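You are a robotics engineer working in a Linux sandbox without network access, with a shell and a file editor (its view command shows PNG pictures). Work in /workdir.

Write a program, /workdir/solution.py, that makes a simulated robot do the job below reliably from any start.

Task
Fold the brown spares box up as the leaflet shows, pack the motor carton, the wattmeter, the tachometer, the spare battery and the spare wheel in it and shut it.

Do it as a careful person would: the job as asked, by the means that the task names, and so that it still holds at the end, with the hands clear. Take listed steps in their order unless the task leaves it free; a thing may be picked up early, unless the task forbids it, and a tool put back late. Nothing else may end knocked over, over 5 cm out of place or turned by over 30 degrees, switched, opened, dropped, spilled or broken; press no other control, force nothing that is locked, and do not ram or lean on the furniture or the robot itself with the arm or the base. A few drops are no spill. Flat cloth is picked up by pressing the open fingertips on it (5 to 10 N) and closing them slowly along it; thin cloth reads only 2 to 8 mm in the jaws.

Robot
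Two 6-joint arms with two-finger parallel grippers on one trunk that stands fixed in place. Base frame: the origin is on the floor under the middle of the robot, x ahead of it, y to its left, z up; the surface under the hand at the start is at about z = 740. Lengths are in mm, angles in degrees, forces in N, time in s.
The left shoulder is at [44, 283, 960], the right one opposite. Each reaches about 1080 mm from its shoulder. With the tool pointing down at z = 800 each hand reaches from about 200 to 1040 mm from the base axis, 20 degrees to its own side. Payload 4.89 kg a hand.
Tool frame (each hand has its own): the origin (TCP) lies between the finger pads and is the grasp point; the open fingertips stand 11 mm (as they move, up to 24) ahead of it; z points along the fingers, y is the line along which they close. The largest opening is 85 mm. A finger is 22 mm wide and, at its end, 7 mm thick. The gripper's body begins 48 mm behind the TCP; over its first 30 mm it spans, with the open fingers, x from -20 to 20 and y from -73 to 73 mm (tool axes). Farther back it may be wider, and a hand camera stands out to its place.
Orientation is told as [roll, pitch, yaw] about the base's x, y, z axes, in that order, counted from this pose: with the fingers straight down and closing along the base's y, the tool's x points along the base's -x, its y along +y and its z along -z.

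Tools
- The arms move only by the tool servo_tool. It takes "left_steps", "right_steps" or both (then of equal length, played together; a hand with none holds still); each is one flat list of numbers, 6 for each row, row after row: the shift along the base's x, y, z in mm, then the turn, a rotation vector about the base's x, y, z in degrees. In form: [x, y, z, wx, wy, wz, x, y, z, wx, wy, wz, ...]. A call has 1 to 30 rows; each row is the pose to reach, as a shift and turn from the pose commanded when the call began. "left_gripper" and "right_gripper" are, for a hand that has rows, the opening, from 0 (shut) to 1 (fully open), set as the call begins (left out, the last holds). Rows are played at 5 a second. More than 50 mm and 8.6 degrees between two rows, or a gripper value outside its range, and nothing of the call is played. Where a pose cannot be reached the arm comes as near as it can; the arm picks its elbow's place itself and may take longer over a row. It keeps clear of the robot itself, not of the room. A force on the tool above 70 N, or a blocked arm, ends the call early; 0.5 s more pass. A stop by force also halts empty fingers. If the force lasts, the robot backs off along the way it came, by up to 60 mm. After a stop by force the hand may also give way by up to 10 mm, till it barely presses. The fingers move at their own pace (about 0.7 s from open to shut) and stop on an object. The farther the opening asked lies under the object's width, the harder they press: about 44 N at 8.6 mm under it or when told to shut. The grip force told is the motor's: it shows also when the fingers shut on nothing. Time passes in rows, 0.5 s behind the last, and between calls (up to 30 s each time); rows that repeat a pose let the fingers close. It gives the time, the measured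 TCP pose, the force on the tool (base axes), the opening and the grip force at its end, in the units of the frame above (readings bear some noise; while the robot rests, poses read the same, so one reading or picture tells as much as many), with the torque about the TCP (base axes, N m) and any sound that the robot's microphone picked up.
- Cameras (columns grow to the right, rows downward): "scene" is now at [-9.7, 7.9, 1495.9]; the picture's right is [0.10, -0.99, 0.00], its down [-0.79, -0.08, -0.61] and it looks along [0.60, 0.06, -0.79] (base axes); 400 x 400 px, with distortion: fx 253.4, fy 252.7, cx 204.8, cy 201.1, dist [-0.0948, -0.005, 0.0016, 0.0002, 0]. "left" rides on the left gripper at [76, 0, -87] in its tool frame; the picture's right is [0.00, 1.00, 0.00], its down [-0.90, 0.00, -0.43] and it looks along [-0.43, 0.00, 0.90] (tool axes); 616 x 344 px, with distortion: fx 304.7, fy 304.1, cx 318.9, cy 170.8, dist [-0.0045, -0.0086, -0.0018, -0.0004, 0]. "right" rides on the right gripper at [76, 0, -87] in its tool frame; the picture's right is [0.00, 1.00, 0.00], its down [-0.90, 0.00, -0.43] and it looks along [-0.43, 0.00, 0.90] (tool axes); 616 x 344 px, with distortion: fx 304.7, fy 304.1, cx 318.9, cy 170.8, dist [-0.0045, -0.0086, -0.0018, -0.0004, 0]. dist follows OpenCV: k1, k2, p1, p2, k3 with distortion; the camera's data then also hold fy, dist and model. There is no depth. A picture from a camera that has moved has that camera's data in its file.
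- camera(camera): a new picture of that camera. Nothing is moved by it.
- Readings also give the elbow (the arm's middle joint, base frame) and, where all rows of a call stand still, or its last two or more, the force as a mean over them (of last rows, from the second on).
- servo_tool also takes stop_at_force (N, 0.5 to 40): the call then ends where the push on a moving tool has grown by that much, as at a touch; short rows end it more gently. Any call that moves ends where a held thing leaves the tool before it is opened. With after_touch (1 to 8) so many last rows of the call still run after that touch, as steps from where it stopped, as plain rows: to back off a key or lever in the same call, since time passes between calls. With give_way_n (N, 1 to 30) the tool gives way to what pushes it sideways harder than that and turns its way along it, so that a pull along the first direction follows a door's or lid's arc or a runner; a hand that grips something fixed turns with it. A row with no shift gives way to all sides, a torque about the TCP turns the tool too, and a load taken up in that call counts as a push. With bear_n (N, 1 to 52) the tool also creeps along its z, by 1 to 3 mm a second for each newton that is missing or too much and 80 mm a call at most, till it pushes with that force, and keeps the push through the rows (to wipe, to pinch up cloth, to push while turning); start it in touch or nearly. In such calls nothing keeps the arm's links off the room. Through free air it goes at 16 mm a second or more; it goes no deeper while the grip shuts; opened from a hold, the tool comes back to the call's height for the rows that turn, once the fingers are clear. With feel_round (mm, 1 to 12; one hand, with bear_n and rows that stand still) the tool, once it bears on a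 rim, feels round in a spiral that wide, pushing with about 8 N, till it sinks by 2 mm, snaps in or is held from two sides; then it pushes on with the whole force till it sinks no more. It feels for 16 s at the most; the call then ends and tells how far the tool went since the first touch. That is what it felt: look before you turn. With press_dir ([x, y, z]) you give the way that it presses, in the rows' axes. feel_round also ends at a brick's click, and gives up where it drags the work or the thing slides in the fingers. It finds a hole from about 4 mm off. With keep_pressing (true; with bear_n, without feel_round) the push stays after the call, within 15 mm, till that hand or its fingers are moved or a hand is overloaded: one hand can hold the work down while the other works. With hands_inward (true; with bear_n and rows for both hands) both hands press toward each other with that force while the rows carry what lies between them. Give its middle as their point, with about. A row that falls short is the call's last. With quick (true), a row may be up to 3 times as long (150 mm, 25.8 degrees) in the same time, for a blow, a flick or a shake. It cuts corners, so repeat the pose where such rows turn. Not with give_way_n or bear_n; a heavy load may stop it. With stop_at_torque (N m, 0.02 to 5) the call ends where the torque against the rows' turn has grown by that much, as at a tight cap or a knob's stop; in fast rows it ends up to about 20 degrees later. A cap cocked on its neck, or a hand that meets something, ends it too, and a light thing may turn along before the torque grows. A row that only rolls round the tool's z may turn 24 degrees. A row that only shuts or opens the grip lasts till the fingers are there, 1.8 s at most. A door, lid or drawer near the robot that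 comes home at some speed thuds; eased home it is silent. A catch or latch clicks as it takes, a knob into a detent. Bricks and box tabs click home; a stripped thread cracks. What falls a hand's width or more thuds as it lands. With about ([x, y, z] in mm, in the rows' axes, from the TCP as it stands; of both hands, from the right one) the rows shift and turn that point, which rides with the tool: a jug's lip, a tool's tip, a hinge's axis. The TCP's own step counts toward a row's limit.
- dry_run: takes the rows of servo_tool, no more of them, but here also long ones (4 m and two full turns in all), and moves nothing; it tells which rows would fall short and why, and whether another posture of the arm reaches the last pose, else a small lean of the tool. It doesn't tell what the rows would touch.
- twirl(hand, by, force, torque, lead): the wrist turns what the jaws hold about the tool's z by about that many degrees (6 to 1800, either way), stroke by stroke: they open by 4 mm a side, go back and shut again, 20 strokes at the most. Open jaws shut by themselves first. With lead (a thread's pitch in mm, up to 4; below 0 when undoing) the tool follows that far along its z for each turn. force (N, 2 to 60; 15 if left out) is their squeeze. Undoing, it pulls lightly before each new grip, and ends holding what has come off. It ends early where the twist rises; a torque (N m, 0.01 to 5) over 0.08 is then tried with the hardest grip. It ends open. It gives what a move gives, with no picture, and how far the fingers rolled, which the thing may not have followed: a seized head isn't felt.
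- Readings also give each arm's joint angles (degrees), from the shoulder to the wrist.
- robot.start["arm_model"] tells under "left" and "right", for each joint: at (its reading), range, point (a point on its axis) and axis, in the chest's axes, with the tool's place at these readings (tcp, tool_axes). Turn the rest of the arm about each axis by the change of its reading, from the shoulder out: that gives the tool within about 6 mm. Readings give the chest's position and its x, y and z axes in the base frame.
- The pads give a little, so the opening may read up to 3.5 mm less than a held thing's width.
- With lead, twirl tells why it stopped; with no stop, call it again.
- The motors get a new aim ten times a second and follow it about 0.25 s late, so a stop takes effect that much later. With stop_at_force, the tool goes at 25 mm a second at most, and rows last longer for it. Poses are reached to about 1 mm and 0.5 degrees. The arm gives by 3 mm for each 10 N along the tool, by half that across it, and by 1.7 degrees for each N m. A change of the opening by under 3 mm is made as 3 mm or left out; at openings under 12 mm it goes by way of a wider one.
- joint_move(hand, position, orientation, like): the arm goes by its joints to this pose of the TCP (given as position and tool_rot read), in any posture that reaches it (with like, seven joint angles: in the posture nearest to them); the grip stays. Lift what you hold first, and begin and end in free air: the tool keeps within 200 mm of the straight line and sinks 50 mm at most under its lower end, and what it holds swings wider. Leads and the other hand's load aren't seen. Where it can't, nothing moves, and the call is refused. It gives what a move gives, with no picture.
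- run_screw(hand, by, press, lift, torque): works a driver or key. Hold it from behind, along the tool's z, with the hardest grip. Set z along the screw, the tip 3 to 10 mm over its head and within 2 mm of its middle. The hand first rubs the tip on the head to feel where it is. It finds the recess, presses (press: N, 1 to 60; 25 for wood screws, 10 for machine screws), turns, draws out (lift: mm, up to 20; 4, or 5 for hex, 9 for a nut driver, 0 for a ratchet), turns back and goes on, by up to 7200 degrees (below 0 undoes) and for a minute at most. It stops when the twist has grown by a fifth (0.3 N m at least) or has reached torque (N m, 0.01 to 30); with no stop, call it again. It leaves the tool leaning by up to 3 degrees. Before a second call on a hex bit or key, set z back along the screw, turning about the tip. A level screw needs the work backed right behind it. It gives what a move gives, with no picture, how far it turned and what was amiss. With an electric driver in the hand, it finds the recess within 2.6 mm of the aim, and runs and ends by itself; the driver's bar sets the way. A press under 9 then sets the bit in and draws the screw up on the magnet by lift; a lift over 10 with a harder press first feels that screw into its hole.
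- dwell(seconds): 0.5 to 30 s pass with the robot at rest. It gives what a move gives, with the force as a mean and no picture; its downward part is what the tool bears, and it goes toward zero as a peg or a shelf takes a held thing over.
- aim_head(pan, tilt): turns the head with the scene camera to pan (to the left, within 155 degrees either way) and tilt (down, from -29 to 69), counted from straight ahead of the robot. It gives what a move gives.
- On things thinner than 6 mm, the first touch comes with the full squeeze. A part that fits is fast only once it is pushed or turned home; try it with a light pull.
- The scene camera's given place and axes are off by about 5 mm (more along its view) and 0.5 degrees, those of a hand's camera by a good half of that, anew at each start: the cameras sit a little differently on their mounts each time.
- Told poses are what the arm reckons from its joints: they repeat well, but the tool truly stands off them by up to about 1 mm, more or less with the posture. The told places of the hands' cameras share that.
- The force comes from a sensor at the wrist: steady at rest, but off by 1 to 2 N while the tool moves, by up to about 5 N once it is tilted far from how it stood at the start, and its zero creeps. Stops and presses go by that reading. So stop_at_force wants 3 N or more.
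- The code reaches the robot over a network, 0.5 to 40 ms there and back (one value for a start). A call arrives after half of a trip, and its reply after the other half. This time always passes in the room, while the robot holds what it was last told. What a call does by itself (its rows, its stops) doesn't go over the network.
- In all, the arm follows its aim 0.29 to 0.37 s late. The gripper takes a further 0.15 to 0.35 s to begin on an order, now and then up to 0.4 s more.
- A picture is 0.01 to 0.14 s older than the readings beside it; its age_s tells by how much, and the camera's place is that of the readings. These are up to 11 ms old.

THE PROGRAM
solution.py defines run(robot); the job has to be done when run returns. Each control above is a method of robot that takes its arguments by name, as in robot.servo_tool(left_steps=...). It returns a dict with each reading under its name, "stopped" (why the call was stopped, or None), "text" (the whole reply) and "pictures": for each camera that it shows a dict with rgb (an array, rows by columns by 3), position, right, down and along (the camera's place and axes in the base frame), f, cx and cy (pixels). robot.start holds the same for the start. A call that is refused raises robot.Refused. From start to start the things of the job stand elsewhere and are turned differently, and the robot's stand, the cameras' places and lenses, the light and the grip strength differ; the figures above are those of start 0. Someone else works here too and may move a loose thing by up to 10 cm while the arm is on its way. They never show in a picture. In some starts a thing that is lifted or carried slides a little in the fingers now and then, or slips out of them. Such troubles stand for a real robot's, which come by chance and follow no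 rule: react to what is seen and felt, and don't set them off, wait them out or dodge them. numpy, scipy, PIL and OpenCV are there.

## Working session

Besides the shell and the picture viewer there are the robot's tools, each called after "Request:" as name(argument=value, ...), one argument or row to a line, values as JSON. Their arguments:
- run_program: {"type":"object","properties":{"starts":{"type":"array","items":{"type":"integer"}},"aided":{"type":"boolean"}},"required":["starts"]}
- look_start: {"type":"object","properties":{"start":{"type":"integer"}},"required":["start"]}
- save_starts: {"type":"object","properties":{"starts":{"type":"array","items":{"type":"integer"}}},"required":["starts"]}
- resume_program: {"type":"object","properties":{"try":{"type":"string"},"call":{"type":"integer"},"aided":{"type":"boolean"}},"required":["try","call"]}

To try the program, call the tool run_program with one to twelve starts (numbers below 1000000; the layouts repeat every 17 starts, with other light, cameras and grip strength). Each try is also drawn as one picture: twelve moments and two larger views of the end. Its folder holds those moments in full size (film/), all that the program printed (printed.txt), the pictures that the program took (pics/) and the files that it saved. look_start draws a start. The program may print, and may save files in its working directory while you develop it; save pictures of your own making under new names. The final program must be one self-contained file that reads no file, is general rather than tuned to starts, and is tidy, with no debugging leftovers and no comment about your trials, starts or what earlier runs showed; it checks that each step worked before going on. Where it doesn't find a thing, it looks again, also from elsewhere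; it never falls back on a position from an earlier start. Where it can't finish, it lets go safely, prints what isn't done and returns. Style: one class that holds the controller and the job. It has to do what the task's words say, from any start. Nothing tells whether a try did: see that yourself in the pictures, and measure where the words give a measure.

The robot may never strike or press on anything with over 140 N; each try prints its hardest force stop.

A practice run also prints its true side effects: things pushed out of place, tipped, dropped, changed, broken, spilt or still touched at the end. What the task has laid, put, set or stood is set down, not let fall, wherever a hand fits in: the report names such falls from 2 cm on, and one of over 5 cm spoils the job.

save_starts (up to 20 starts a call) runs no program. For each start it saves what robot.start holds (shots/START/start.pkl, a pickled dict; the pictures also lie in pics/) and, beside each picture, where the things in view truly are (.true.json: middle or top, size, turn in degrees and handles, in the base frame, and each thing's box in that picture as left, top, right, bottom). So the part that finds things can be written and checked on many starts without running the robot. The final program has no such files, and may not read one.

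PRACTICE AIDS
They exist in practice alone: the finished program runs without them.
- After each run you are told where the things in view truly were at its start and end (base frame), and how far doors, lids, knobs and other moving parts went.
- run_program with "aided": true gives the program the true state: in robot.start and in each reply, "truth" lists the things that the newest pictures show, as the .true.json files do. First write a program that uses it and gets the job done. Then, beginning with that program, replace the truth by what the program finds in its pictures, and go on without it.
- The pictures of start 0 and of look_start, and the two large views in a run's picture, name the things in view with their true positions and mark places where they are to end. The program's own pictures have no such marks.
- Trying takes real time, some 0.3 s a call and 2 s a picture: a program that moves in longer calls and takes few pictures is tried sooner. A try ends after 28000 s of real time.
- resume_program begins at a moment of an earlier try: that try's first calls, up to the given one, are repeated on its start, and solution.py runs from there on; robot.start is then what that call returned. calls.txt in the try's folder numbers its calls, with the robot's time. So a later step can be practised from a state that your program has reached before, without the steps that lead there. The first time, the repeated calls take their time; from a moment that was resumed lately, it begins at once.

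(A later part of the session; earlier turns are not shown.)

View /workdir/pics/s0.png

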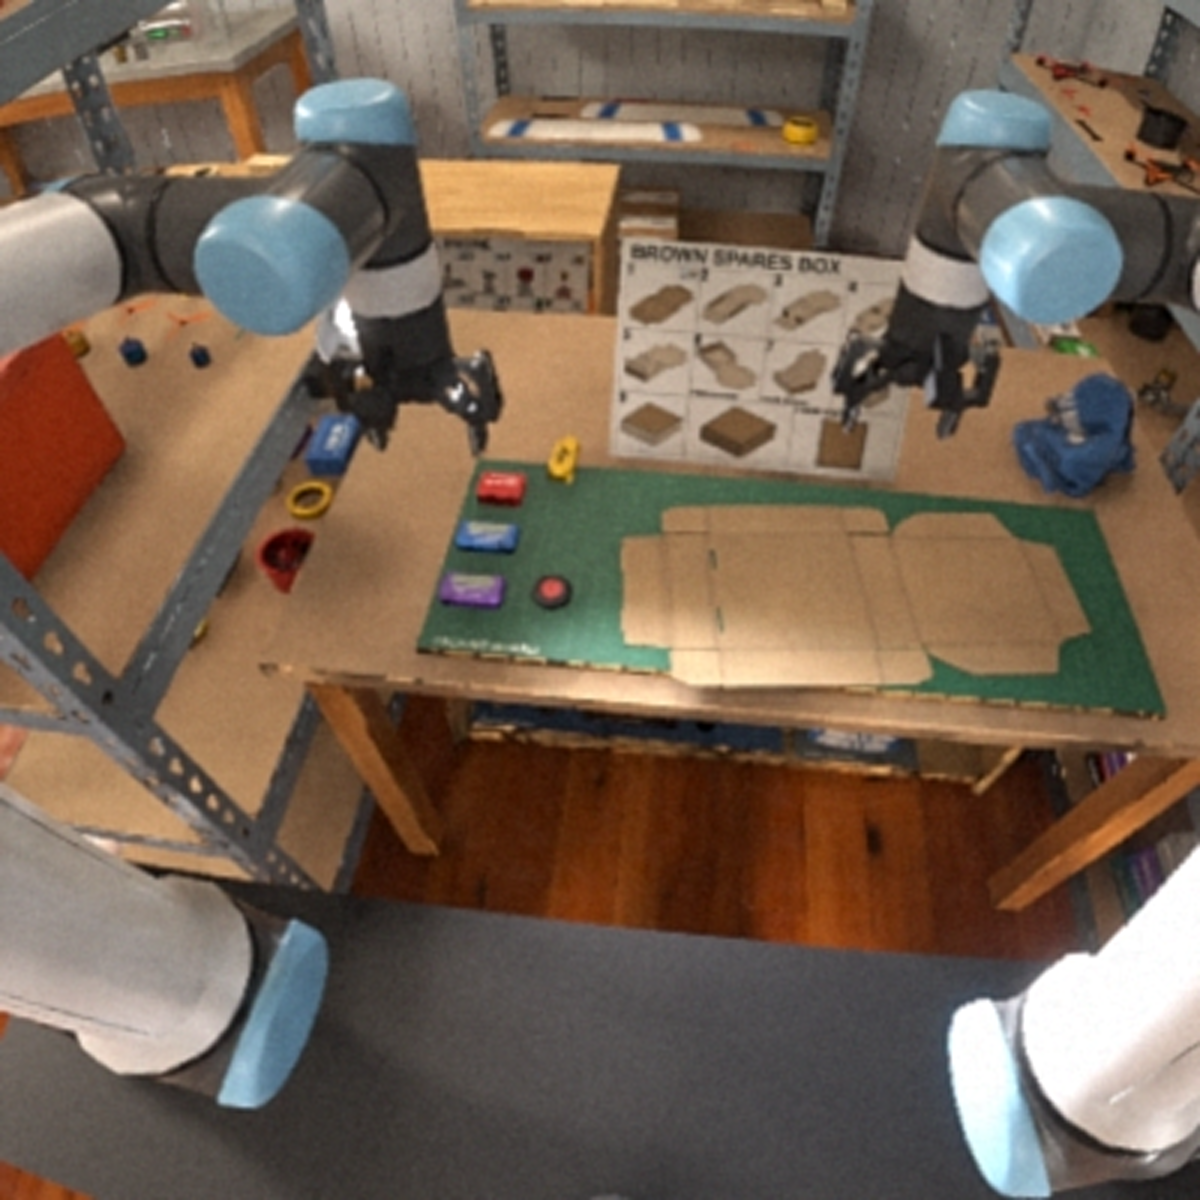

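View /workdir/pics/all_scene_a.png

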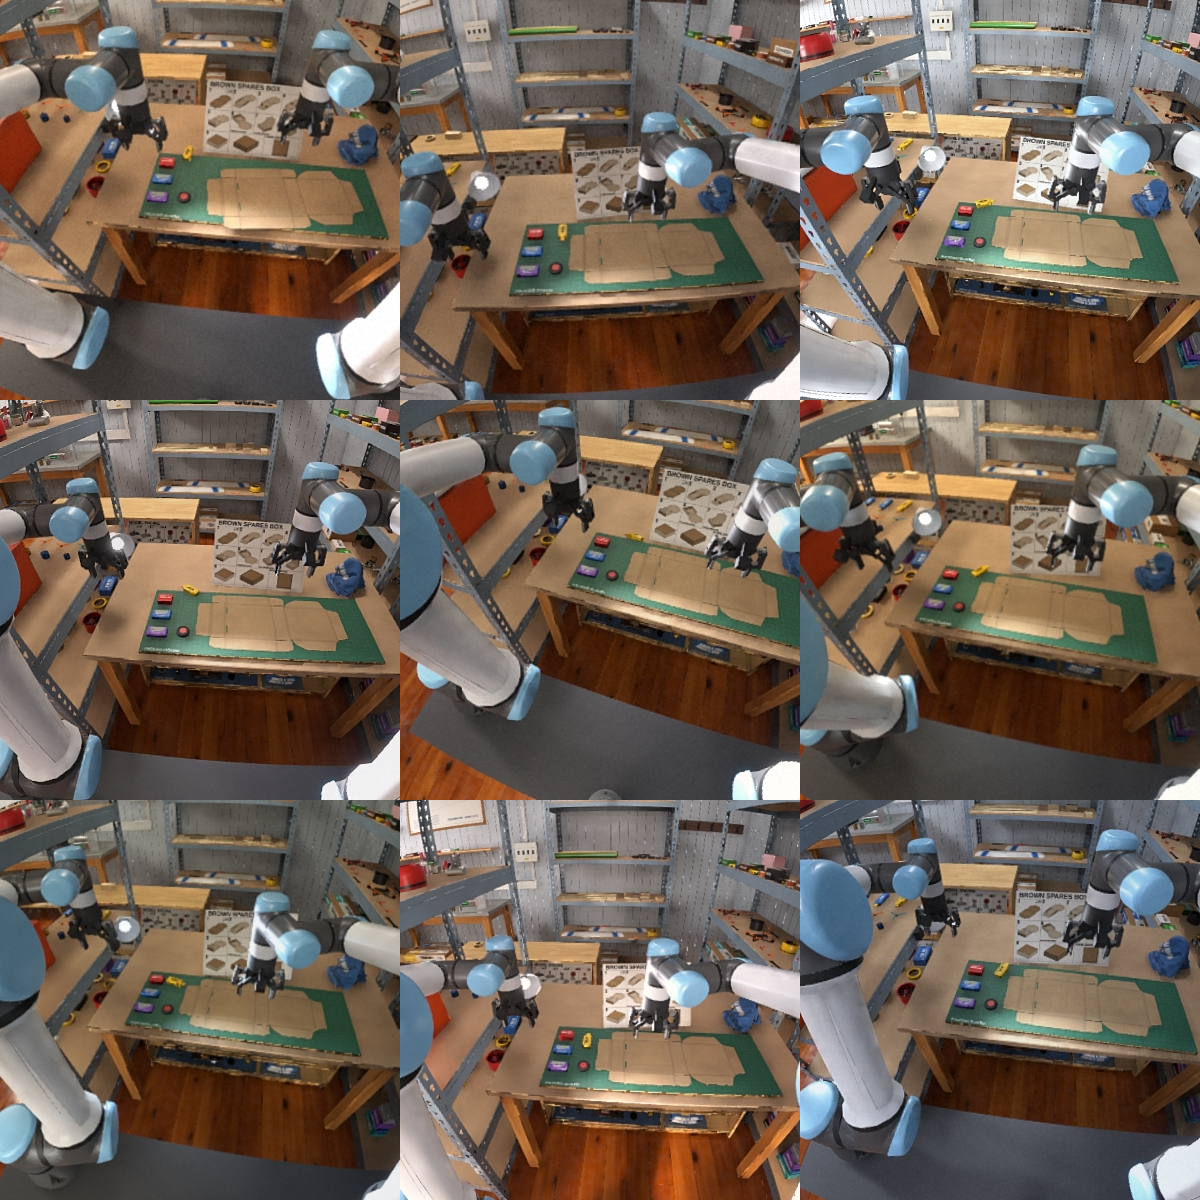

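View /workdir/pics/all_scene_b.png

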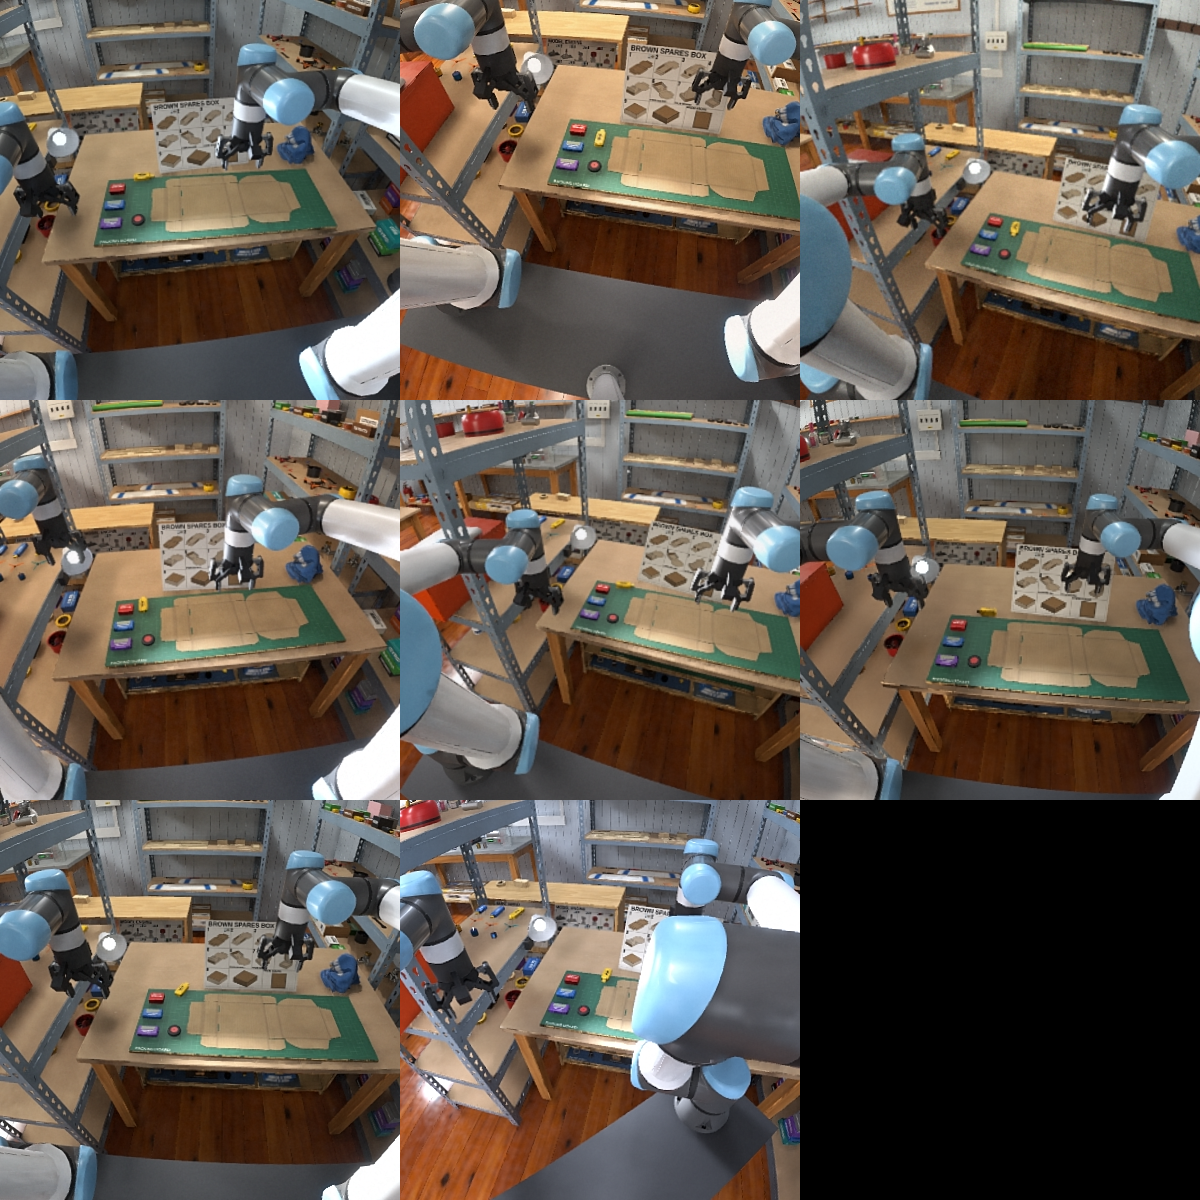

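```bash
cd /workdir; python3 -c "
import json,pickle
names=set()
for i in range(17):
    T={}
    for c in ['scene','right','left']:
        d=json.load(open(f'shots/{i}/pics/000_{c}.true.json'))
        for t in d['things']: T[t['name']]=t
    names|=set(T)
    s=pickle.load(open(f'shots/{i}/start.pkl','rb'))
    print(i, 'L',s['left_position'],s['left_tool_rot'],'R',s['right_position'],s['right_tool_rot'],'head',s['head pan, tilt'], s['chest position'], s['chest axes'][0])
    print('     ',s['left_joint angles'],s['right_joint angles'])
    for n in ['brown spares box','packing board','motor carton','wattmeter','tachometer','spare battery','spare wheel']:
        if n in T: print('     ',n,T[n]['centre'],T[n]['size'],T[n]['yaw'])
print(names)
"
```

```text
0 L [510.4, 231.5, 1044.0] [0.0, 0.0, -0.1] R [602.2, -212.0, 1029.2] [0.0, 0.0, 0.0] head [5.9, 52.6] [0.0, -0.2, 960.1] [1.0, -0.0004, 0.0]
      [6.7, -1.3, 0.0, 106.0, 104.6, 90.0, 6.7] [7.7, 11.9, 0.0, 93.6, 105.5, 90.0, 7.7]
      brown spares box [604.0, -151.0, 756.0] [183.0, 193.0, 3.0] -174.0
      packing board [634.0, -155.0, 747.0] [900.0, 340.0, 15.0] -90.0
      motor carton [732.0, 239.0, 766.0] [60.0, 45.0, 23.0] -90.0
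      wattmeter [642.0, 240.0, 765.0] [78.0, 42.0, 21.0] -90.0
      tachometer [552.0, 240.0, 765.0] [78.0, 42.0, 21.0] -90.0
      spare battery [807.0, 161.0, 766.0] [88.0, 34.0, 22.0] -4.0
      spare wheel [561.0, 142.0, 763.0] [52.0, 52.0, 17.0] -90.0
1 L [444.0, 341.4, 992.8] [-0.1, -0.1, -0.1] R [538.3, -155.3, 1020.3] [0.0, 0.1, 0.0] head [-3.1, 38.6] [0.0, 0.1, 959.8] [1.0, -0.0004, 0.0]
      [-8.5, -13.5, 0.0, 124.2, 110.7, 89.9, -8.6] [14.8, 7.7, 0.0, 99.9, 107.6, 90.0, 14.8]
      brown spares box [640.0, -114.0, 756.0] [183.0, 193.0, 3.0] 179.0
      packing board [635.0, -155.0, 747.0] [900.0, 340.0, 15.0] -91.0
      motor carton [733.0, 239.0, 766.0] [60.0, 45.0, 23.0] -91.0
      wattmeter [643.0, 240.0, 765.0] [78.0, 42.0, 21.0] -91.0
      tachometer [553.0, 240.0, 765.0] [78.0, 42.0, 21.0] -91.0
      spare battery [736.0, 128.0, 766.0] [88.0, 34.0, 22.0] -178.0
      spare wheel [562.0, 142.0, 763.0] [52.0, 52.0, 17.0] -91.0
2 L [473.6, 388.9, 1068.5] [0.0, 0.0, 0.1] R [551.8, -97.7, 1064.5] [0.1, 0.0, -0.1] head [8.4, 38.5] [0.1, -0.1, 960.0] [1.0, -0.0004, 0.0]
      [-14.6, -12.9, 0.0, 112.2, 99.4, 90.0, -14.5] [20.1, 11.8, 0.0, 88.4, 100.2, 90.0, 20.1]
      brown spares box [735.0, -49.0, 756.0] [183.0, 193.0, 3.0] -179.0
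      packing board [731.0, -91.0, 747.0] [900.0, 340.0, 15.0] -89.0
      motor carton [818.0, 306.0, 766.0] [60.0, 45.0, 23.0] -89.0
      wattmeter [728.0, 304.0, 765.0] [78.0, 42.0, 21.0] -89.0
      tachometer [638.0, 303.0, 765.0] [78.0, 42.0, 21.0] -89.0
      spare battery [890.0, 234.0, 766.0] [88.0, 34.0, 22.0] -61.0
      spare wheel [650.0, 205.0, 763.0] [52.0, 52.0, 17.0] -89.0
3 L [611.8, 362.4, 1015.3] [0.0, 0.0, 0.0] R [601.2, -211.4, 1068.0] [-0.1, 0.0, 0.1] head [4.2, 43.0] [0.2, 0.1, 960.0] [1.0, -0.0004, 0.0]
      [-8.1, 8.9, 0.0, 99.3, 108.2, 90.0, -8.1] [7.8, 10.7, 0.0, 89.2, 99.9, 90.1, 7.7]
      brown spares box [687.0, -125.0, 756.0] [183.0, 193.0, 3.0] -179.0
      packing board [683.0, -167.0, 747.0] [900.0, 340.0, 15.0] -89.0
      motor carton [774.0, 229.0, 766.0] [60.0, 45.0, 23.0] -89.0
      wattmeter [684.0, 228.0, 765.0] [78.0, 42.0, 21.0] -89.0
      tachometer [594.0, 227.0, 765.0] [78.0, 42.0, 21.0] -89.0
      spare battery [846.0, 131.0, 766.0] [88.0, 34.0, 22.0] 56.0
      spare wheel [605.0, 129.0, 763.0] [52.0, 52.0, 17.0] -89.0
4 L [527.1, 316.5, 1039.8] [0.0, 0.0, 0.0] R [541.7, -143.9, 997.5] [0.0, 0.0, -0.1] head [19.3, 53.7] [0.1, 0.1, 959.8] [1.0, -0.0004, 0.0]
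      [-3.8, -2.6, 0.0, 107.8, 105.2, 90.0, -3.8] [15.9, 9.8, 0.0, 100.9, 110.7, 90.0, 15.9]
      brown spares box [696.0, -43.0, 756.0] [183.0, 193.0, 3.0] -180.0
      packing board [691.0, -85.0, 747.0] [900.0, 340.0, 15.0] -90.0
      motor carton [783.0, 311.0, 766.0] [60.0, 45.0, 23.0] -90.0
      wattmeter [693.0, 310.0, 765.0] [78.0, 42.0, 21.0] -90.0
      tachometer [603.0, 309.0, 765.0] [78.0, 42.0, 21.0] -90.0
      spare battery [871.0, 191.0, 761.0] [88.0, 34.0, 22.0] 80.0
      spare wheel [614.0, 211.0, 763.0] [52.0, 52.0, 17.0] -90.0
5 L [443.2, 471.7, 1066.4] [0.0, -0.1, -0.1] R [556.9, -61.4, 1071.2] [0.1, 0.0, -0.1] head [11.7, 47.1] [0.2, 0.0, 960.1] [1.0, -0.0004, 0.0]
      [-28.1, -17.2, 0.0, 115.7, 98.6, 89.9, -28.1] [23.2, 15.0, 0.0, 83.4, 98.4, 89.9, 23.2]
      brown spares box [677.0, 57.0, 756.0] [183.0, 193.0, 3.0] 180.0
      packing board [671.0, 15.0, 747.0] [900.0, 340.0, 15.0] -90.0
      motor carton [769.0, 409.0, 766.0] [60.0, 45.0, 23.0] -90.0
      wattmeter [679.0, 410.0, 765.0] [78.0, 42.0, 21.0] -90.0
      tachometer [589.0, 411.0, 765.0] [78.0, 42.0, 21.0] -90.0
      spare battery [827.0, 286.0, 766.0] [88.0, 34.0, 22.0] -32.0
      spare wheel [599.0, 313.0, 763.0] [52.0, 52.0, 17.0] -90.0
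6 L [609.1, 468.2, 1075.1] [0.0, 0.0, 0.0] R [558.7, -43.7, 993.1] [0.1, 0.0, -0.1] head [9.5, 45.0] [0.1, -0.1, 960.2] [1.0, -0.0004, 0.0]
      [-19.1, 6.5, 0.0, 93.1, 99.6, 90.0, -19.1] [24.7, 19.1, 0.0, 89.7, 108.9, 90.0, 24.7]
      brown spares box [735.0, 26.0, 756.0] [183.0, 193.0, 3.0] 180.0
      packing board [730.0, -15.0, 747.0] [900.0, 340.0, 15.0] -90.0
      motor carton [826.0, 379.0, 766.0] [60.0, 45.0, 23.0] -90.0
      wattmeter [736.0, 380.0, 765.0] [78.0, 42.0, 21.0] -90.0
      tachometer [646.0, 380.0, 765.0] [78.0, 42.0, 21.0] -90.0
      spare battery [824.0, 288.0, 766.0] [88.0, 34.0, 22.0] -104.0
      spare wheel [656.0, 282.0, 763.0] [52.0, 52.0, 17.0] -90.0
7 L [628.5, 341.2, 991.2] [-0.1, 0.1, -0.1] R [590.8, -94.1, 1006.1] [0.0, 0.0, 0.0] head [4.6, 34.1] [-0.2, -0.2, 960.1] [1.0, -0.0004, 0.0]
      [-5.7, 12.6, 0.0, 98.6, 111.1, 90.0, -5.7] [19.2, 18.3, 0.0, 88.8, 107.1, 90.0, 19.2]
      brown spares box [743.0, -117.0, 756.0] [183.0, 193.0, 3.0] -180.0
      packing board [738.0, -159.0, 747.0] [900.0, 340.0, 15.0] -90.0
      motor carton [832.0, 236.0, 766.0] [60.0, 45.0, 23.0] -90.0
      wattmeter [742.0, 236.0, 765.0] [78.0, 42.0, 21.0] -90.0
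      tachometer [652.0, 236.0, 765.0] [78.0, 42.0, 21.0] -90.0
      spare battery [805.0, 141.0, 766.0] [88.0, 34.0, 22.0] 0.0
      spare wheel [662.0, 138.0, 763.0] [52.0, 52.0, 17.0] -90.0
8 L [679.2, 335.9, 991.1] [-0.1, 0.0, 0.0] R [545.5, -131.3, 1062.8] [0.1, -0.1, -0.1] head [7.9, 50.2] [-0.1, 0.1, 960.0] [1.0, -0.0004, 0.0]
      [-4.7, 19.2, 0.0, 89.9, 109.0, 89.9, -4.7] [17.0, 8.6, 0.0, 92.5, 101.2, 89.9, 17.1]
      brown spares box [639.0, -103.0, 756.0] [183.0, 193.0, 3.0] 178.0
      packing board [633.0, -145.0, 747.0] [900.0, 340.0, 15.0] -92.0
      motor carton [738.0, 248.0, 766.0] [60.0, 45.0, 23.0] -92.0
      wattmeter [648.0, 250.0, 765.0] [78.0, 42.0, 21.0] -92.0
      tachometer [558.0, 252.0, 765.0] [78.0, 42.0, 21.0] -92.0
      spare battery [756.0, 137.0, 766.0] [88.0, 34.0, 22.0] -21.0
      spare wheel [566.0, 154.0, 763.0] [52.0, 52.0, 17.0] -92.0
9 L [463.6, 314.8, 1005.0] [0.0, 0.0, 0.0] R [527.2, -188.8, 1060.2] [0.1, 0.1, 0.0] head [-7.5, 47.4] [0.1, 0.0, 960.0] [1.0, -0.0004, 0.0]
      [-4.2, -10.1, 0.0, 119.7, 109.6, 90.0, -4.2] [11.4, 2.8, 0.0, 99.3, 102.0, 89.9, 11.3]
      brown spares box [685.0, -108.0, 756.0] [183.0, 193.0, 3.0] 178.0
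      packing board [678.0, -150.0, 747.0] [900.0, 340.0, 15.0] -92.0
      motor carton [784.0, 242.0, 766.0] [60.0, 45.0, 23.0] -92.0
      wattmeter [694.0, 245.0, 765.0] [78.0, 42.0, 21.0] -92.0
      tachometer [604.0, 247.0, 765.0] [78.0, 42.0, 21.0] -92.0
      spare battery [850.0, 135.0, 766.0] [88.0, 34.0, 22.0] -89.0
      spare wheel [612.0, 149.0, 763.0] [52.0, 52.0, 17.0] -92.0
10 L [452.8, 329.8, 1088.7] [0.0, 0.0, -0.1] R [632.4, -182.0, 1034.2] [0.0, -0.1, 0.1] head [10.5, 58.8] [0.0, -0.0, 960.1] [1.0, -0.0004, 0.0]
      [-6.5, -15.0, 0.0, 110.8, 95.8, 90.0, -6.6] [10.1, 16.9, 0.0, 86.4, 103.4, 90.0, 10.0]
      brown spares box [639.0, -99.0, 756.0] [183.0, 193.0, 3.0] -179.0
      packing board [635.0, -141.0, 747.0] [900.0, 340.0, 15.0] -89.0
      motor carton [726.0, 255.0, 766.0] [60.0, 45.0, 23.0] -89.0
      wattmeter [636.0, 254.0, 765.0] [78.0, 42.0, 21.0] -89.0
      tachometer [546.0, 253.0, 765.0] [78.0, 42.0, 21.0] -89.0
      spare battery [700.0, 160.0, 766.0] [88.0, 34.0, 22.0] 1.0
      spare wheel [557.0, 155.0, 763.0] [52.0, 52.0, 17.0] -89.0
11 L [476.9, 437.5, 997.4] [0.0, -0.1, 0.0] R [556.3, -68.3, 1094.6] [0.0, 0.0, -0.1] head [18.7, 35.9] [0.1, 0.1, 960.1] [1.0, -0.0004, 0.0]
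      [-21.2, -9.7, 0.0, 120.6, 110.9, 90.0, -21.1] [22.6, 14.0, 0.0, 81.2, 95.2, 90.0, 22.7]
      brown spares box [744.0, -6.0, 756.0] [183.0, 193.0, 3.0] -179.0
      packing board [740.0, -48.0, 747.0] [900.0, 340.0, 15.0] -89.0
      motor carton [830.0, 349.0, 766.0] [60.0, 45.0, 23.0] -89.0
      wattmeter [740.0, 348.0, 765.0] [78.0, 42.0, 21.0] -89.0
      tachometer [650.0, 346.0, 765.0] [78.0, 42.0, 21.0] -89.0
      spare battery [812.0, 251.0, 766.0] [88.0, 34.0, 22.0] -173.0
      spare wheel [661.0, 248.0, 763.0] [52.0, 52.0, 17.0] -89.0
12 L [663.3, 349.2, 1093.0] [0.0, 0.1, -0.1] R [541.5, -145.4, 1045.5] [0.1, 0.0, -0.1] head [-6.0, 43.3] [0.1, -0.1, 960.0] [1.0, -0.0004, 0.0]
      [-6.1, 14.0, 0.0, 81.5, 95.4, 90.1, -6.1] [15.7, 7.7, 0.0, 96.1, 103.9, 90.0, 15.7]
      brown spares box [685.0, -106.0, 756.0] [183.0, 193.0, 3.0] -179.0
      packing board [681.0, -148.0, 747.0] [900.0, 340.0, 15.0] -89.0
      motor carton [767.0, 249.0, 766.0] [60.0, 45.0, 23.0] -89.0
      wattmeter [677.0, 247.0, 765.0] [78.0, 42.0, 21.0] -89.0
      tachometer [587.0, 245.0, 765.0] [78.0, 42.0, 21.0] -89.0
      spare battery [794.0, 179.0, 766.0] [88.0, 34.0, 22.0] 4.0
      spare wheel [600.0, 147.0, 763.0] [52.0, 52.0, 17.0] -89.0
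13 L [458.1, 389.1, 990.7] [0.0, 0.0, 0.0] R [552.3, -94.9, 1068.0] [0.1, 0.0, -0.1] head [18.3, 41.7] [-0.1, 0.1, 959.9] [1.0, -0.0004, 0.0]
      [-15.3, -12.1, 0.0, 123.5, 111.3, 90.0, -15.3] [20.3, 12.0, 0.0, 87.7, 99.7, 90.0, 20.4]
      brown spares box [784.0, -20.0, 756.0] [183.0, 193.0, 3.0] -179.0
      packing board [780.0, -61.0, 747.0] [900.0, 340.0, 15.0] -89.0
      motor carton [866.0, 336.0, 766.0] [60.0, 45.0, 23.0] -89.0
      wattmeter [776.0, 334.0, 765.0] [78.0, 42.0, 21.0] -89.0
      tachometer [686.0, 332.0, 765.0] [78.0, 42.0, 21.0] -89.0
      spare battery [930.0, 244.0, 766.0] [88.0, 34.0, 22.0] -76.0
      spare wheel [698.0, 234.0, 763.0] [52.0, 52.0, 17.0] -89.0
14 L [494.2, 337.1, 1063.5] [0.0, 0.0, 0.0] R [671.7, -171.6, 1022.0] [0.0, 0.0, 0.0] head [6.5, 39.4] [-0.2, -0.0, 959.7] [1.0, -0.0004, 0.0]
      [-6.8, -8.6, 0.0, 109.6, 101.0, 90.0, -6.8] [10.4, 22.8, 0.0, 80.2, 102.9, 90.0, 10.4]
      brown spares box [628.0, -81.0, 756.0] [183.0, 193.0, 3.0] -180.0
      packing board [623.0, -123.0, 747.0] [900.0, 340.0, 15.0] -90.0
      motor carton [716.0, 273.0, 766.0] [60.0, 45.0, 23.0] -90.0
      wattmeter [626.0, 272.0, 765.0] [78.0, 42.0, 21.0] -90.0
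      tachometer [536.0, 272.0, 765.0] [78.0, 42.0, 21.0] -90.0
      spare battery [820.0, 174.0, 757.0] [88.0, 34.0, 22.0] 91.0
      spare wheel [546.0, 174.0, 763.0] [52.0, 52.0, 17.0] -90.0
15 L [459.6, 320.6, 1079.3] [0.0, 0.0, 0.0] R [591.1, -185.9, 1084.3] [0.0, 0.0, -0.1] head [2.2, 43.5] [-0.3, 0.1, 960.0] [1.0, -0.0004, 0.0]
      [-5.0, -13.5, 0.0, 111.1, 97.7, 90.0, -5.1] [10.5, 10.3, 0.0, 87.2, 97.6, 90.0, 10.5]
      brown spares box [688.0, -113.0, 756.0] [183.0, 193.0, 3.0] 180.0
      packing board [683.0, -155.0, 747.0] [900.0, 340.0, 15.0] -90.0
      motor carton [781.0, 240.0, 766.0] [60.0, 45.0, 23.0] -90.0
      wattmeter [691.0, 240.0, 765.0] [78.0, 42.0, 21.0] -90.0
      tachometer [601.0, 241.0, 765.0] [78.0, 42.0, 21.0] -90.0
      spare battery [847.0, 137.0, 766.0] [88.0, 34.0, 22.0] -24.0
      spare wheel [610.0, 143.0, 763.0] [52.0, 52.0, 17.0] -90.0
16 L [474.3, -0.9, 1097.8] [-0.1, 0.0, 0.0] R [390.3, -582.6, 1081.0] [0.0, 0.1, 0.0] head [-33.4, 45.6] [-0.1, 0.1, 959.9] [1.0, 0.0, 0.0]
      [32.3, 11.5, 0.0, 83.9, 95.4, 89.9, 32.3] [-47.5, -20.2, 0.0, 115.4, 95.2, 90.1, -47.5]
      brown spares box [470.0, -579.0, 756.0] [183.0, 193.0, 3.0] 135.0
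      packing board [437.0, -605.0, 747.0] [900.0, 340.0, 15.0] -135.0
      motor carton [783.0, -392.0, 766.0] [60.0, 45.0, 23.0] -135.0
      wattmeter [719.0, -329.0, 765.0] [78.0, 42.0, 21.0] -135.0
      tachometer [655.0, -265.0, 765.0] [78.0, 42.0, 21.0] -135.0
      spare battery [721.0, -535.0, 766.0] [88.0, 34.0, 22.0] 131.0
      spare wheel [593.0, -342.0, 763.0] [52.0, 52.0, 17.0] -135.0
{'spares box leaflet', 'spare battery', 'packing board', 'brown spares box right back ear', 'brown spares box inner wall', 'brown spares box lid', 'brown spares box right front ear', 'brown spares box inside', 'wattmeter', 'brown spares box left lid wing', 'brown spares box', 'brown spares box right side', 'brown spares box left side', 'brown spares box front wall', 'brown spares box left back ear', 'brown spares box wall top', 'spare wheel', 'brown spares box right lid wing', 'motor carton', 'brown spares box back wall', 'tachometer'}
```

Request:
look_start(
  start=16,
)

```text
time_s: 0.0
left_position: [474.3, -0.9, 1097.8]
left_tool_rot: [-0.1, 0.0, 0.0]
left_contact_force: [0.0, 0.0, 0.0]
left_torque: [0.0, 0.0, 0.0]
left_opening: 85.1
left_grasp_force: 0.0
left_joint angles: [32.3, 11.5, 0.0, 83.9, 95.4, 89.9, 32.3]
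left_elbow: [127.9, 368.9, 1375.9]
right_position: [390.3, -582.6, 1081.0]
right_tool_rot: [0.0, 0.1, 0.0]
right_contact_force: [0.0, 0.0, 0.0]
right_torque: [0.0, 0.0, 0.0]
right_opening: 85.1
right_grasp_force: 0.1
right_joint angles: [-47.5, -20.2, 0.0, 115.4, 95.2, 90.1, -47.5]
right_elbow: [-33.9, -306.9, 1358.9]
chest position: [-0.1, 0.1, 959.9]
chest axes: [[1.0, 0.0, 0.0], [0.0, 1.0, 0.0], [0.0, 0.0, 1.0]]
head pan, tilt: [-33.4, 45.6]
pictures: runs/002_start16/pics/000_scene.png, runs/002_start16/pics/000_right.png, runs/002_start16/pics/000_left.png
```

View /workdir/runs/002_start16/pics/000_right.png

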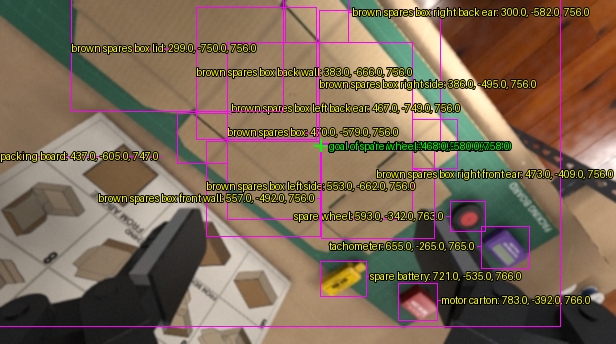

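```bash
cd /workdir; python3 -c "
import json,pickle
for i in [1,2,3,5,6,7,12]:
    T={}
    for c in ['scene','right','left']:
        d=json.load(open(f'shots/{i}/pics/000_{c}.true.json'))
        for t in d['things']: T[t['name']]=t
    for n in ['spares box leaflet','brown spares box inner wall', 'brown spares box right front ear','brown spares box left lid wing','brown spares box wall top']:
        if n in T: print(i,T[n])
"
cat > solution.py <<'EOF'
import numpy as np
from scipy.spatial.transform import Rotation as Rot
R0=np.diag([-1.,1,-1])
def ori(R): return Rot.from_matrix(R@R0.T).as_euler('xyz',degrees=True).tolist()
def run(robot):
    s=robot.start
    print([t for t in s['truth']] if 'truth' in s else None)
    print(dir(robot))
    # look at leaflet with right hand camera
    def go(hand,p,rv):
        cur=np.array(r[hand+'_position']); 
        Rc=Rot.from_euler('xyz',r[hand+'_tool_rot'],degrees=True)
        d=np.array(p)-cur; w=(Rot.from_rotvec(rv,degrees=True)*Rc.inv()).as_rotvec(degrees=True)
        n=int(max(np.linalg.norm(d)/40,np.linalg.norm(w)/7))+1
        rows=[]
        for i in range(1,n+1): rows+=list(d*i/n)+list(w*i/n)
        return robot.servo_tool(**{hand+'_steps':[float(x) for x in rows]})
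    r=s
    r=go('right',[720,-150,950],[0,-35,0]); print(r['text']); print(r['pictures'].keys())
    robot.camera(camera='right')
    r=go('right',[800,-80,900],[0,-40,0]); robot.camera(camera='right')
    r=go('right',[800,-220,900],[0,-40,0]); robot.camera(camera='right')
    r=go('right',[830,-80,960],[0,-40,0]); robot.camera(camera='right')
    r=go('right',[830,-220,960],[0,-40,0]); robot.camera(camera='right')
    r=go('right',[620,-220,1100],[0,15,0]); robot.camera(camera='right')
    r=go('right',[620,-50,950],[0,15,0]); robot.camera(camera='right')
    r=go('right',[620,-400,950],[0,15,0]); robot.camera(camera='right')
    print(r['text'])
EOF
```

```text
1 {'name': 'brown spares box right front ear', 'centre': [523.0, 10.0, 756.0], 'handles': [[527.0, 32.0, 756.0]], 'moves': 'turns', 'axis': [1.0, -0.01, 0.0], 'pivot': [522.0, -19.0, 756.0], 'now': -0.0, 'shut_open': [90.0, 0.0], 'box': [9, 152, 73, 190]}
1 {'name': 'brown spares box wall top', 'centre': [641.0, 39.0, 756.0], 'moves': 'turns', 'axis': [1.0, -0.01, 0.0], 'pivot': [641.0, 36.0, 756.0], 'now': -0.0, 'shut_open': [90.0, 0.0], 'box': [72, 193, 116, 298]}
2 {'name': 'brown spares box right front ear', 'centre': [615.0, 71.0, 756.0], 'handles': [[618.0, 94.0, 756.0]], 'moves': 'turns', 'axis': [1.0, 0.02, 0.0], 'pivot': [614.0, 42.0, 756.0], 'now': -0.0, 'shut_open': [90.0, 0.0], 'box': [78, 170, 128, 200]}
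2 {'name': 'brown spares box wall top', 'centre': [732.0, 104.0, 756.0], 'moves': 'turns', 'axis': [1.0, 0.02, 0.0], 'pivot': [732.0, 101.0, 756.0], 'now': -0.0, 'shut_open': [90.0, 0.0], 'box': [127, 201, 145, 248]}
3 {'name': 'brown spares box right front ear', 'centre': [568.0, -4.0, 756.0], 'handles': [[572.0, 19.0, 756.0]], 'moves': 'turns', 'axis': [1.0, 0.01, 0.0], 'pivot': [567.0, -33.0, 756.0], 'now': -0.0, 'shut_open': [90.0, 0.0], 'box': [-6, 40, 23, 83]}
5 {'name': 'brown spares box right front ear', 'centre': [560.0, 180.0, 756.0], 'handles': [[564.0, 203.0, 756.0]], 'moves': 'turns', 'axis': [1.0, -0.01, 0.0], 'pivot': [559.0, 151.0, 756.0], 'now': -0.0, 'shut_open': [90.0, 0.0], 'box': [91, 159, 142, 189]}
5 {'name': 'brown spares box left lid wing', 'centre': [782.0, -189.0, 756.0], 'handles': [[798.0, -201.0, 756.0]], 'moves': 'turns', 'axis': [-0.01, -1.0, 0.0], 'pivot': [762.0, -185.0, 756.0], 'now': 0.0, 'shut_open': [90.0, 0.0]}
6 {'name': 'brown spares box right front ear', 'centre': [617.0, 149.0, 756.0], 'handles': [[622.0, 172.0, 756.0]], 'moves': 'turns', 'axis': [1.0, 0.0, 0.0], 'pivot': [616.0, 120.0, 756.0], 'now': -0.0, 'shut_open': [90.0, 0.0], 'box': [50, 79, 107, 116]}
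6 {'name': 'brown spares box wall top', 'centre': [735.0, 180.0, 756.0], 'moves': 'turns', 'axis': [1.0, 0.0, 0.0], 'pivot': [735.0, 176.0, 756.0], 'now': -0.0, 'shut_open': [90.0, 0.0], 'box': [104, 119, 142, 227]}
7 {'name': 'brown spares box inner wall', 'centre': [743.0, 66.0, 756.0], 'handles': [[743.0, 84.0, 756.0]], 'moves': 'turns', 'axis': [1.0, 0.0, 0.0], 'pivot': [743.0, 39.0, 756.0], 'now': 0.0, 'shut_open': [90.0, 0.0], 'box': [42, 128, 132, 256]}
7 {'name': 'brown spares box right front ear', 'centre': [625.0, 5.0, 756.0], 'handles': [[629.0, 28.0, 756.0]], 'moves': 'turns', 'axis': [1.0, 0.0, 0.0], 'pivot': [624.0, -24.0, 756.0], 'now': -0.0, 'shut_open': [90.0, 0.0], 'box': [-7, 77, 39, 123]}
7 {'name': 'brown spares box wall top', 'centre': [743.0, 36.0, 756.0], 'moves': 'turns', 'axis': [1.0, 0.0, 0.0], 'pivot': [743.0, 33.0, 756.0], 'now': -0.0, 'shut_open': [90.0, 0.0], 'box': [36, 128, 94, 256]}
12 {'name': 'brown spares box right front ear', 'centre': [565.0, 14.0, 756.0], 'handles': [[568.0, 37.0, 756.0]], 'moves': 'turns', 'axis': [1.0, 0.02, 0.0], 'pivot': [564.0, -15.0, 756.0], 'now': -0.0, 'shut_open': [90.0, 0.0], 'box': [18, -14, 81, 29]}
12 {'name': 'brown spares box wall top', 'centre': [682.0, 47.0, 756.0], 'moves': 'turns', 'axis': [1.0, 0.02, 0.0], 'pivot': [682.0, 44.0, 756.0], 'now': -0.0, 'shut_open': [90.0, 0.0], 'box': [77, 31, 124, 160]}
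```

Request:
run_program(
  starts=[1],
  aided=true,
)

```text
start 1: the program ran to its end; ended at 14 s after 16 calls; force stops 0; side effects: none; picture: runs/003_start1/film.png
truly, at the start (base frame, mm): brown spares box middle [640.0, -114.0, 756.0], turned 179.0 degrees; motor carton middle [733.0, 239.0, 766.0], turned -91.0 degrees; brown spares box inside top [640.0, -115.0, 758.0], turned 179.0 degrees; wattmeter middle [643.0, 240.0, 765.0], turned -91.0 degrees; tachometer middle [553.0, 240.0, 765.0], turned -91.0 degrees; spare battery middle [736.0, 128.0, 766.0], turned -178.0 degrees; spare wheel middle [562.0, 142.0, 763.0], turned -91.0 degrees; brown spares box right side middle [522.0, -113.0, 756.0], turned to 0.0 degrees (shut 90.0, open 0.0); brown spares box right back ear middle [521.0, -235.0, 756.0], turned to 0.0 degrees (shut 90.0, open 0.0); packing board middle [635.0, -155.0, 747.0], turned -91.0 degrees; brown spares box back wall middle [639.0, -237.0, 756.0], turned to -0.0 degrees (shut 90.0, open 0.0); brown spares box right front ear middle [523.0, 10.0, 756.0], turned to -0.0 degrees (shut 90.0, open 0.0); brown spares box front wall middle [641.0, 10.0, 756.0], turned to -0.0 degrees (shut 90.0, open 0.0); brown spares box right lid wing middle [530.0, -358.0, 756.0], turned to 0.0 degrees (shut 90.0, open 0.0); brown spares box wall top middle [641.0, 39.0, 756.0], turned to -0.0 degrees (shut 90.0, open 0.0); brown spares box left side middle [758.0, -115.0, 756.0], turned to 0.0 degrees (shut 90.0, open 0.0)
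truly, at the end (base frame, mm): brown spares box middle [640.0, -114.0, 756.0], turned 179.0 degrees; motor carton middle [733.0, 239.0, 766.0], turned -91.0 degrees; brown spares box inside top [640.0, -115.0, 758.0], turned 179.0 degrees; wattmeter middle [643.0, 240.0, 765.0], turned -91.0 degrees; tachometer middle [553.0, 240.0, 765.0], turned -91.0 degrees; spare battery middle [736.0, 128.0, 766.0], turned -178.0 degrees; spare wheel middle [562.0, 142.0, 763.0], turned -91.0 degrees; brown spares box lid middle [638.0, -355.0, 756.0], turned to 0.0 degrees (shut 90.0, open 0.0); brown spares box lid flap middle [637.0, -468.0, 756.0], turned to 0.0 degrees (shut 90.0, open 0.0); brown spares box right lid wing middle [530.0, -358.0, 756.0], turned to 0.0 degrees (shut 90.0, open 0.0); brown spares box left lid wing middle [746.0, -360.0, 756.0], turned to 0.0 degrees (shut 90.0, open 0.0); brown spares box back wall middle [639.0, -237.0, 756.0], turned to -0.0 degrees (shut 90.0, open 0.0); brown spares box right back ear middle [521.0, -235.0, 756.0], turned to 0.0 degrees (shut 90.0, open 0.0); brown spares box left back ear middle [757.0, -237.0, 756.0], turned to 0.0 degrees (shut 90.0, open 0.0); packing board middle [635.0, -155.0, 747.0], turned -91.0 degrees; brown spares box right side middle [522.0, -113.0, 756.0], turned to 0.0 degrees (shut 90.0, open 0.0)
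truly, parts that move: brown spares box right side turns from 90 (shut) to 0 (open) degrees: 0 at the start, 0 to 0 on the way, 0 at the end; brown spares box right back ear turns from 90 (shut) to 0 (open) degrees: 0 at the start, 0 to 0 on the way, 0 at the end; brown spares box back wall turns from 90 (shut) to 0 (open) degrees: -0 at the start, -0 to -0 on the way, -0 at the end; brown spares box right front ear turns from 90 (shut) to 0 (open) degrees: -0 at the start, -0 to -0 on the way, -0 at the end; brown spares box front wall turns from 90 (shut) to 0 (open) degrees: -0 at the start, -0 to -0 on the way, -0 at the end; brown spares box right lid wing turns from 90 (shut) to 0 (open) degrees: 0 at the start, 0 to 0 on the way, 0 at the end; brown spares box wall top turns from 90 (shut) to 0 (open) degrees: -0 at the start, -0 to -0 on the way, -0 at the end; brown spares box left side turns from 90 (shut) to 0 (open) degrees: 0 at the start, 0 to 0 on the way, 0 at the end
, 1.0, 0.0], 'pivot': [551.0, -354.0, 756.0], 'now': 0.0, 'shut_open': [90.0, 0.0]}, {'name': 'brown spares box wall top', 'centre': [641.0, 39.0, 756.0], 'moves': 'turns', 'axis': [1.0, -0.01, 0.0], 'pivot': [641.0, 36.0, 756.0], 'now': -0.0, 'shut_open': [90.0, 0.0]}, {'name': 'brown spares box left side', 'centre': [758.0, -115.0, 756.0], 'moves': 'turns', 'axis': [-0.01, -1.0, 0.0], 'pivot': [731.0, -115.0, 756.0], 'now': 0.0, 'shut_open': [90.0, 0.0]}]
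['Refused', '__class__', '__delattr__', '__dict__', '__dir__', '__doc__', '__eq__', '__firstlineno__', '__format__', '__ge__', '__getattr__', '__getattribute__', '__getstate__', '__gt__', '__hash__', '__init__', '__init_subclass__', '__le__', '__lt__', '__module__', '__ne__', '__new__', '__reduce__', '__reduce_ex__', '__repr__', '__setattr__', '__sizeof__', '__static_attributes__', '__str__', '__subclasshook__', '__weakref__', '_answer', '_n', 'start']
time_s: 1.9
left_position: [444.0, 341.4, 992.8]
left_tool_rot: [-0.1, -0.1, -0.1]
left_contact_force: [0.5, -0.1, -0.8]
left_torque: [0.01, 0.07, 0.02]
left_opening: 85.1
left_grasp_force: 0.1
left_joint angles: [-8.5, -13.4, 0.0, 124.1, 110.8, 89.9, -8.6]
left_elbow: [-36.9, 398.1, 1373.1]
right_position: [719.6, -149.5, 950.5]
right_tool_rot: [-0.1, -34.8, 0.0]
right_contact_force: [-0.1, 1.8, 0.0]
right_torque: [-0.34, 0.03, -0.13]
right_opening: 85.1
right_grasp_force: 0.1
right_joint angles: [14.2, 26.0, 0.0, 103.4, 163.3, 98.1, 11.7]
right_elbow: [238.9, -367.0, 1342.2]
right joints allow a turn about the tool's z of: [160.0, -180.0]
chest position: [0.0, 0.1, 959.8]
chest axes: [[1.0, 0.0001, 0.0], [-0.0001, 1.0, 0.0], [0.0, 0.0, 1.0]]
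head pan, tilt: [-3.1, 38.6]
dict_keys([])
time_s: 14.3
left_position: [444.0, 341.3, 992.8]
left_tool_rot: [-0.2, -0.1, -0.1]
left_contact_force: [-0.3, -0.9, -0.7]
left_torque: [0.12, -0.04, 0.02]
left_opening: 85.1
left_grasp_force: 0.0
left_joint angles: [-8.5, -13.4, 0.0, 124.2, 110.8, 89.8, -8.7]
left_elbow: [-36.9, 398.1, 1373.1]
right_position: [620.2, -401.0, 950.9]
right_tool_rot: [0.2, 15.2, 0.2]
right_contact_force: [0.2, 0.2, -0.3]
right_torque: [0.01, 0.01, -0.01]
right_opening: 85.1
right_grasp_force: 0.0
right_joint angles: [-10.7, 20.6, 0.0, 91.5, 97.2, 92.7, -10.5]
right_elbow: [207.9, -441.1, 1358.0]
right joints allow a turn about the tool's z of: [180.0, -160.0]
chest position: [0.0, -0.0, 959.8]
chest axes: [[1.0, -0.0001, 0.0], [0.0001, 1.0, 0.0], [0.0, 0.0, 1.0]]
head pan, tilt: [-3.1, 38.6]
```

```bash
cd /workdir; ls -R runs/003_start1; cat runs/003_start1/calls.txt; cd runs/003_start1/pics; python3 -c "
import cv2,glob,numpy as np
fs=sorted(glob.glob('*right.png')); print(fs)
ims=[cv2.imread(f) for f in fs][-8:]
cv2.imwrite('/workdir/pics/m.png',np.vstack([np.hstack(ims[r*2:r*2+2]) for r in range(4)]))
"
```

```text
runs/003_start1:
calls.txt
film
film.png
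pics
printed.txt
solution.py

runs/003_start1/film:
00_0s.png
01_0s.png
02_6s.png
03_6s.png
04_6s.png
05_6s.png
06_12s.png
07_12s.png
08_12s.png
09_12s.png
10_14s.png
11_14s.png

runs/003_start1/pics:
000_left.json
000_left.png
000_right.json
000_right.png
000_scene.json
000_scene.png
002_right.json
002_right.png
004_right.json
004_right.png
006_right.json
006_right.png
009_right.json
009_right.png
011_right.json
011_right.png
013_right.json
013_right.png
016_right.json
016_right.png
018_right.json
018_right.png
1 1.9 s servo_tool
2 1.9 s camera
3 3.2 s servo_tool
4 3.2 s camera
5 4.7 s servo_tool
6 4.7 s camera
7 6.1 s servo_tool
8 6.2 s camera
9 7.6 s servo_tool
10 7.6 s camera
11 9.9 s servo_tool
12 9.9 s camera
13 11.8 s servo_tool
14 11.8 s camera
15 14.3 s servo_tool
16 14.3 s camera
['000_right.png', '002_right.png', '004_right.png', '006_right.png', '009_right.png', '011_right.png', '013_right.png', '016_right.png', '018_right.png']
```

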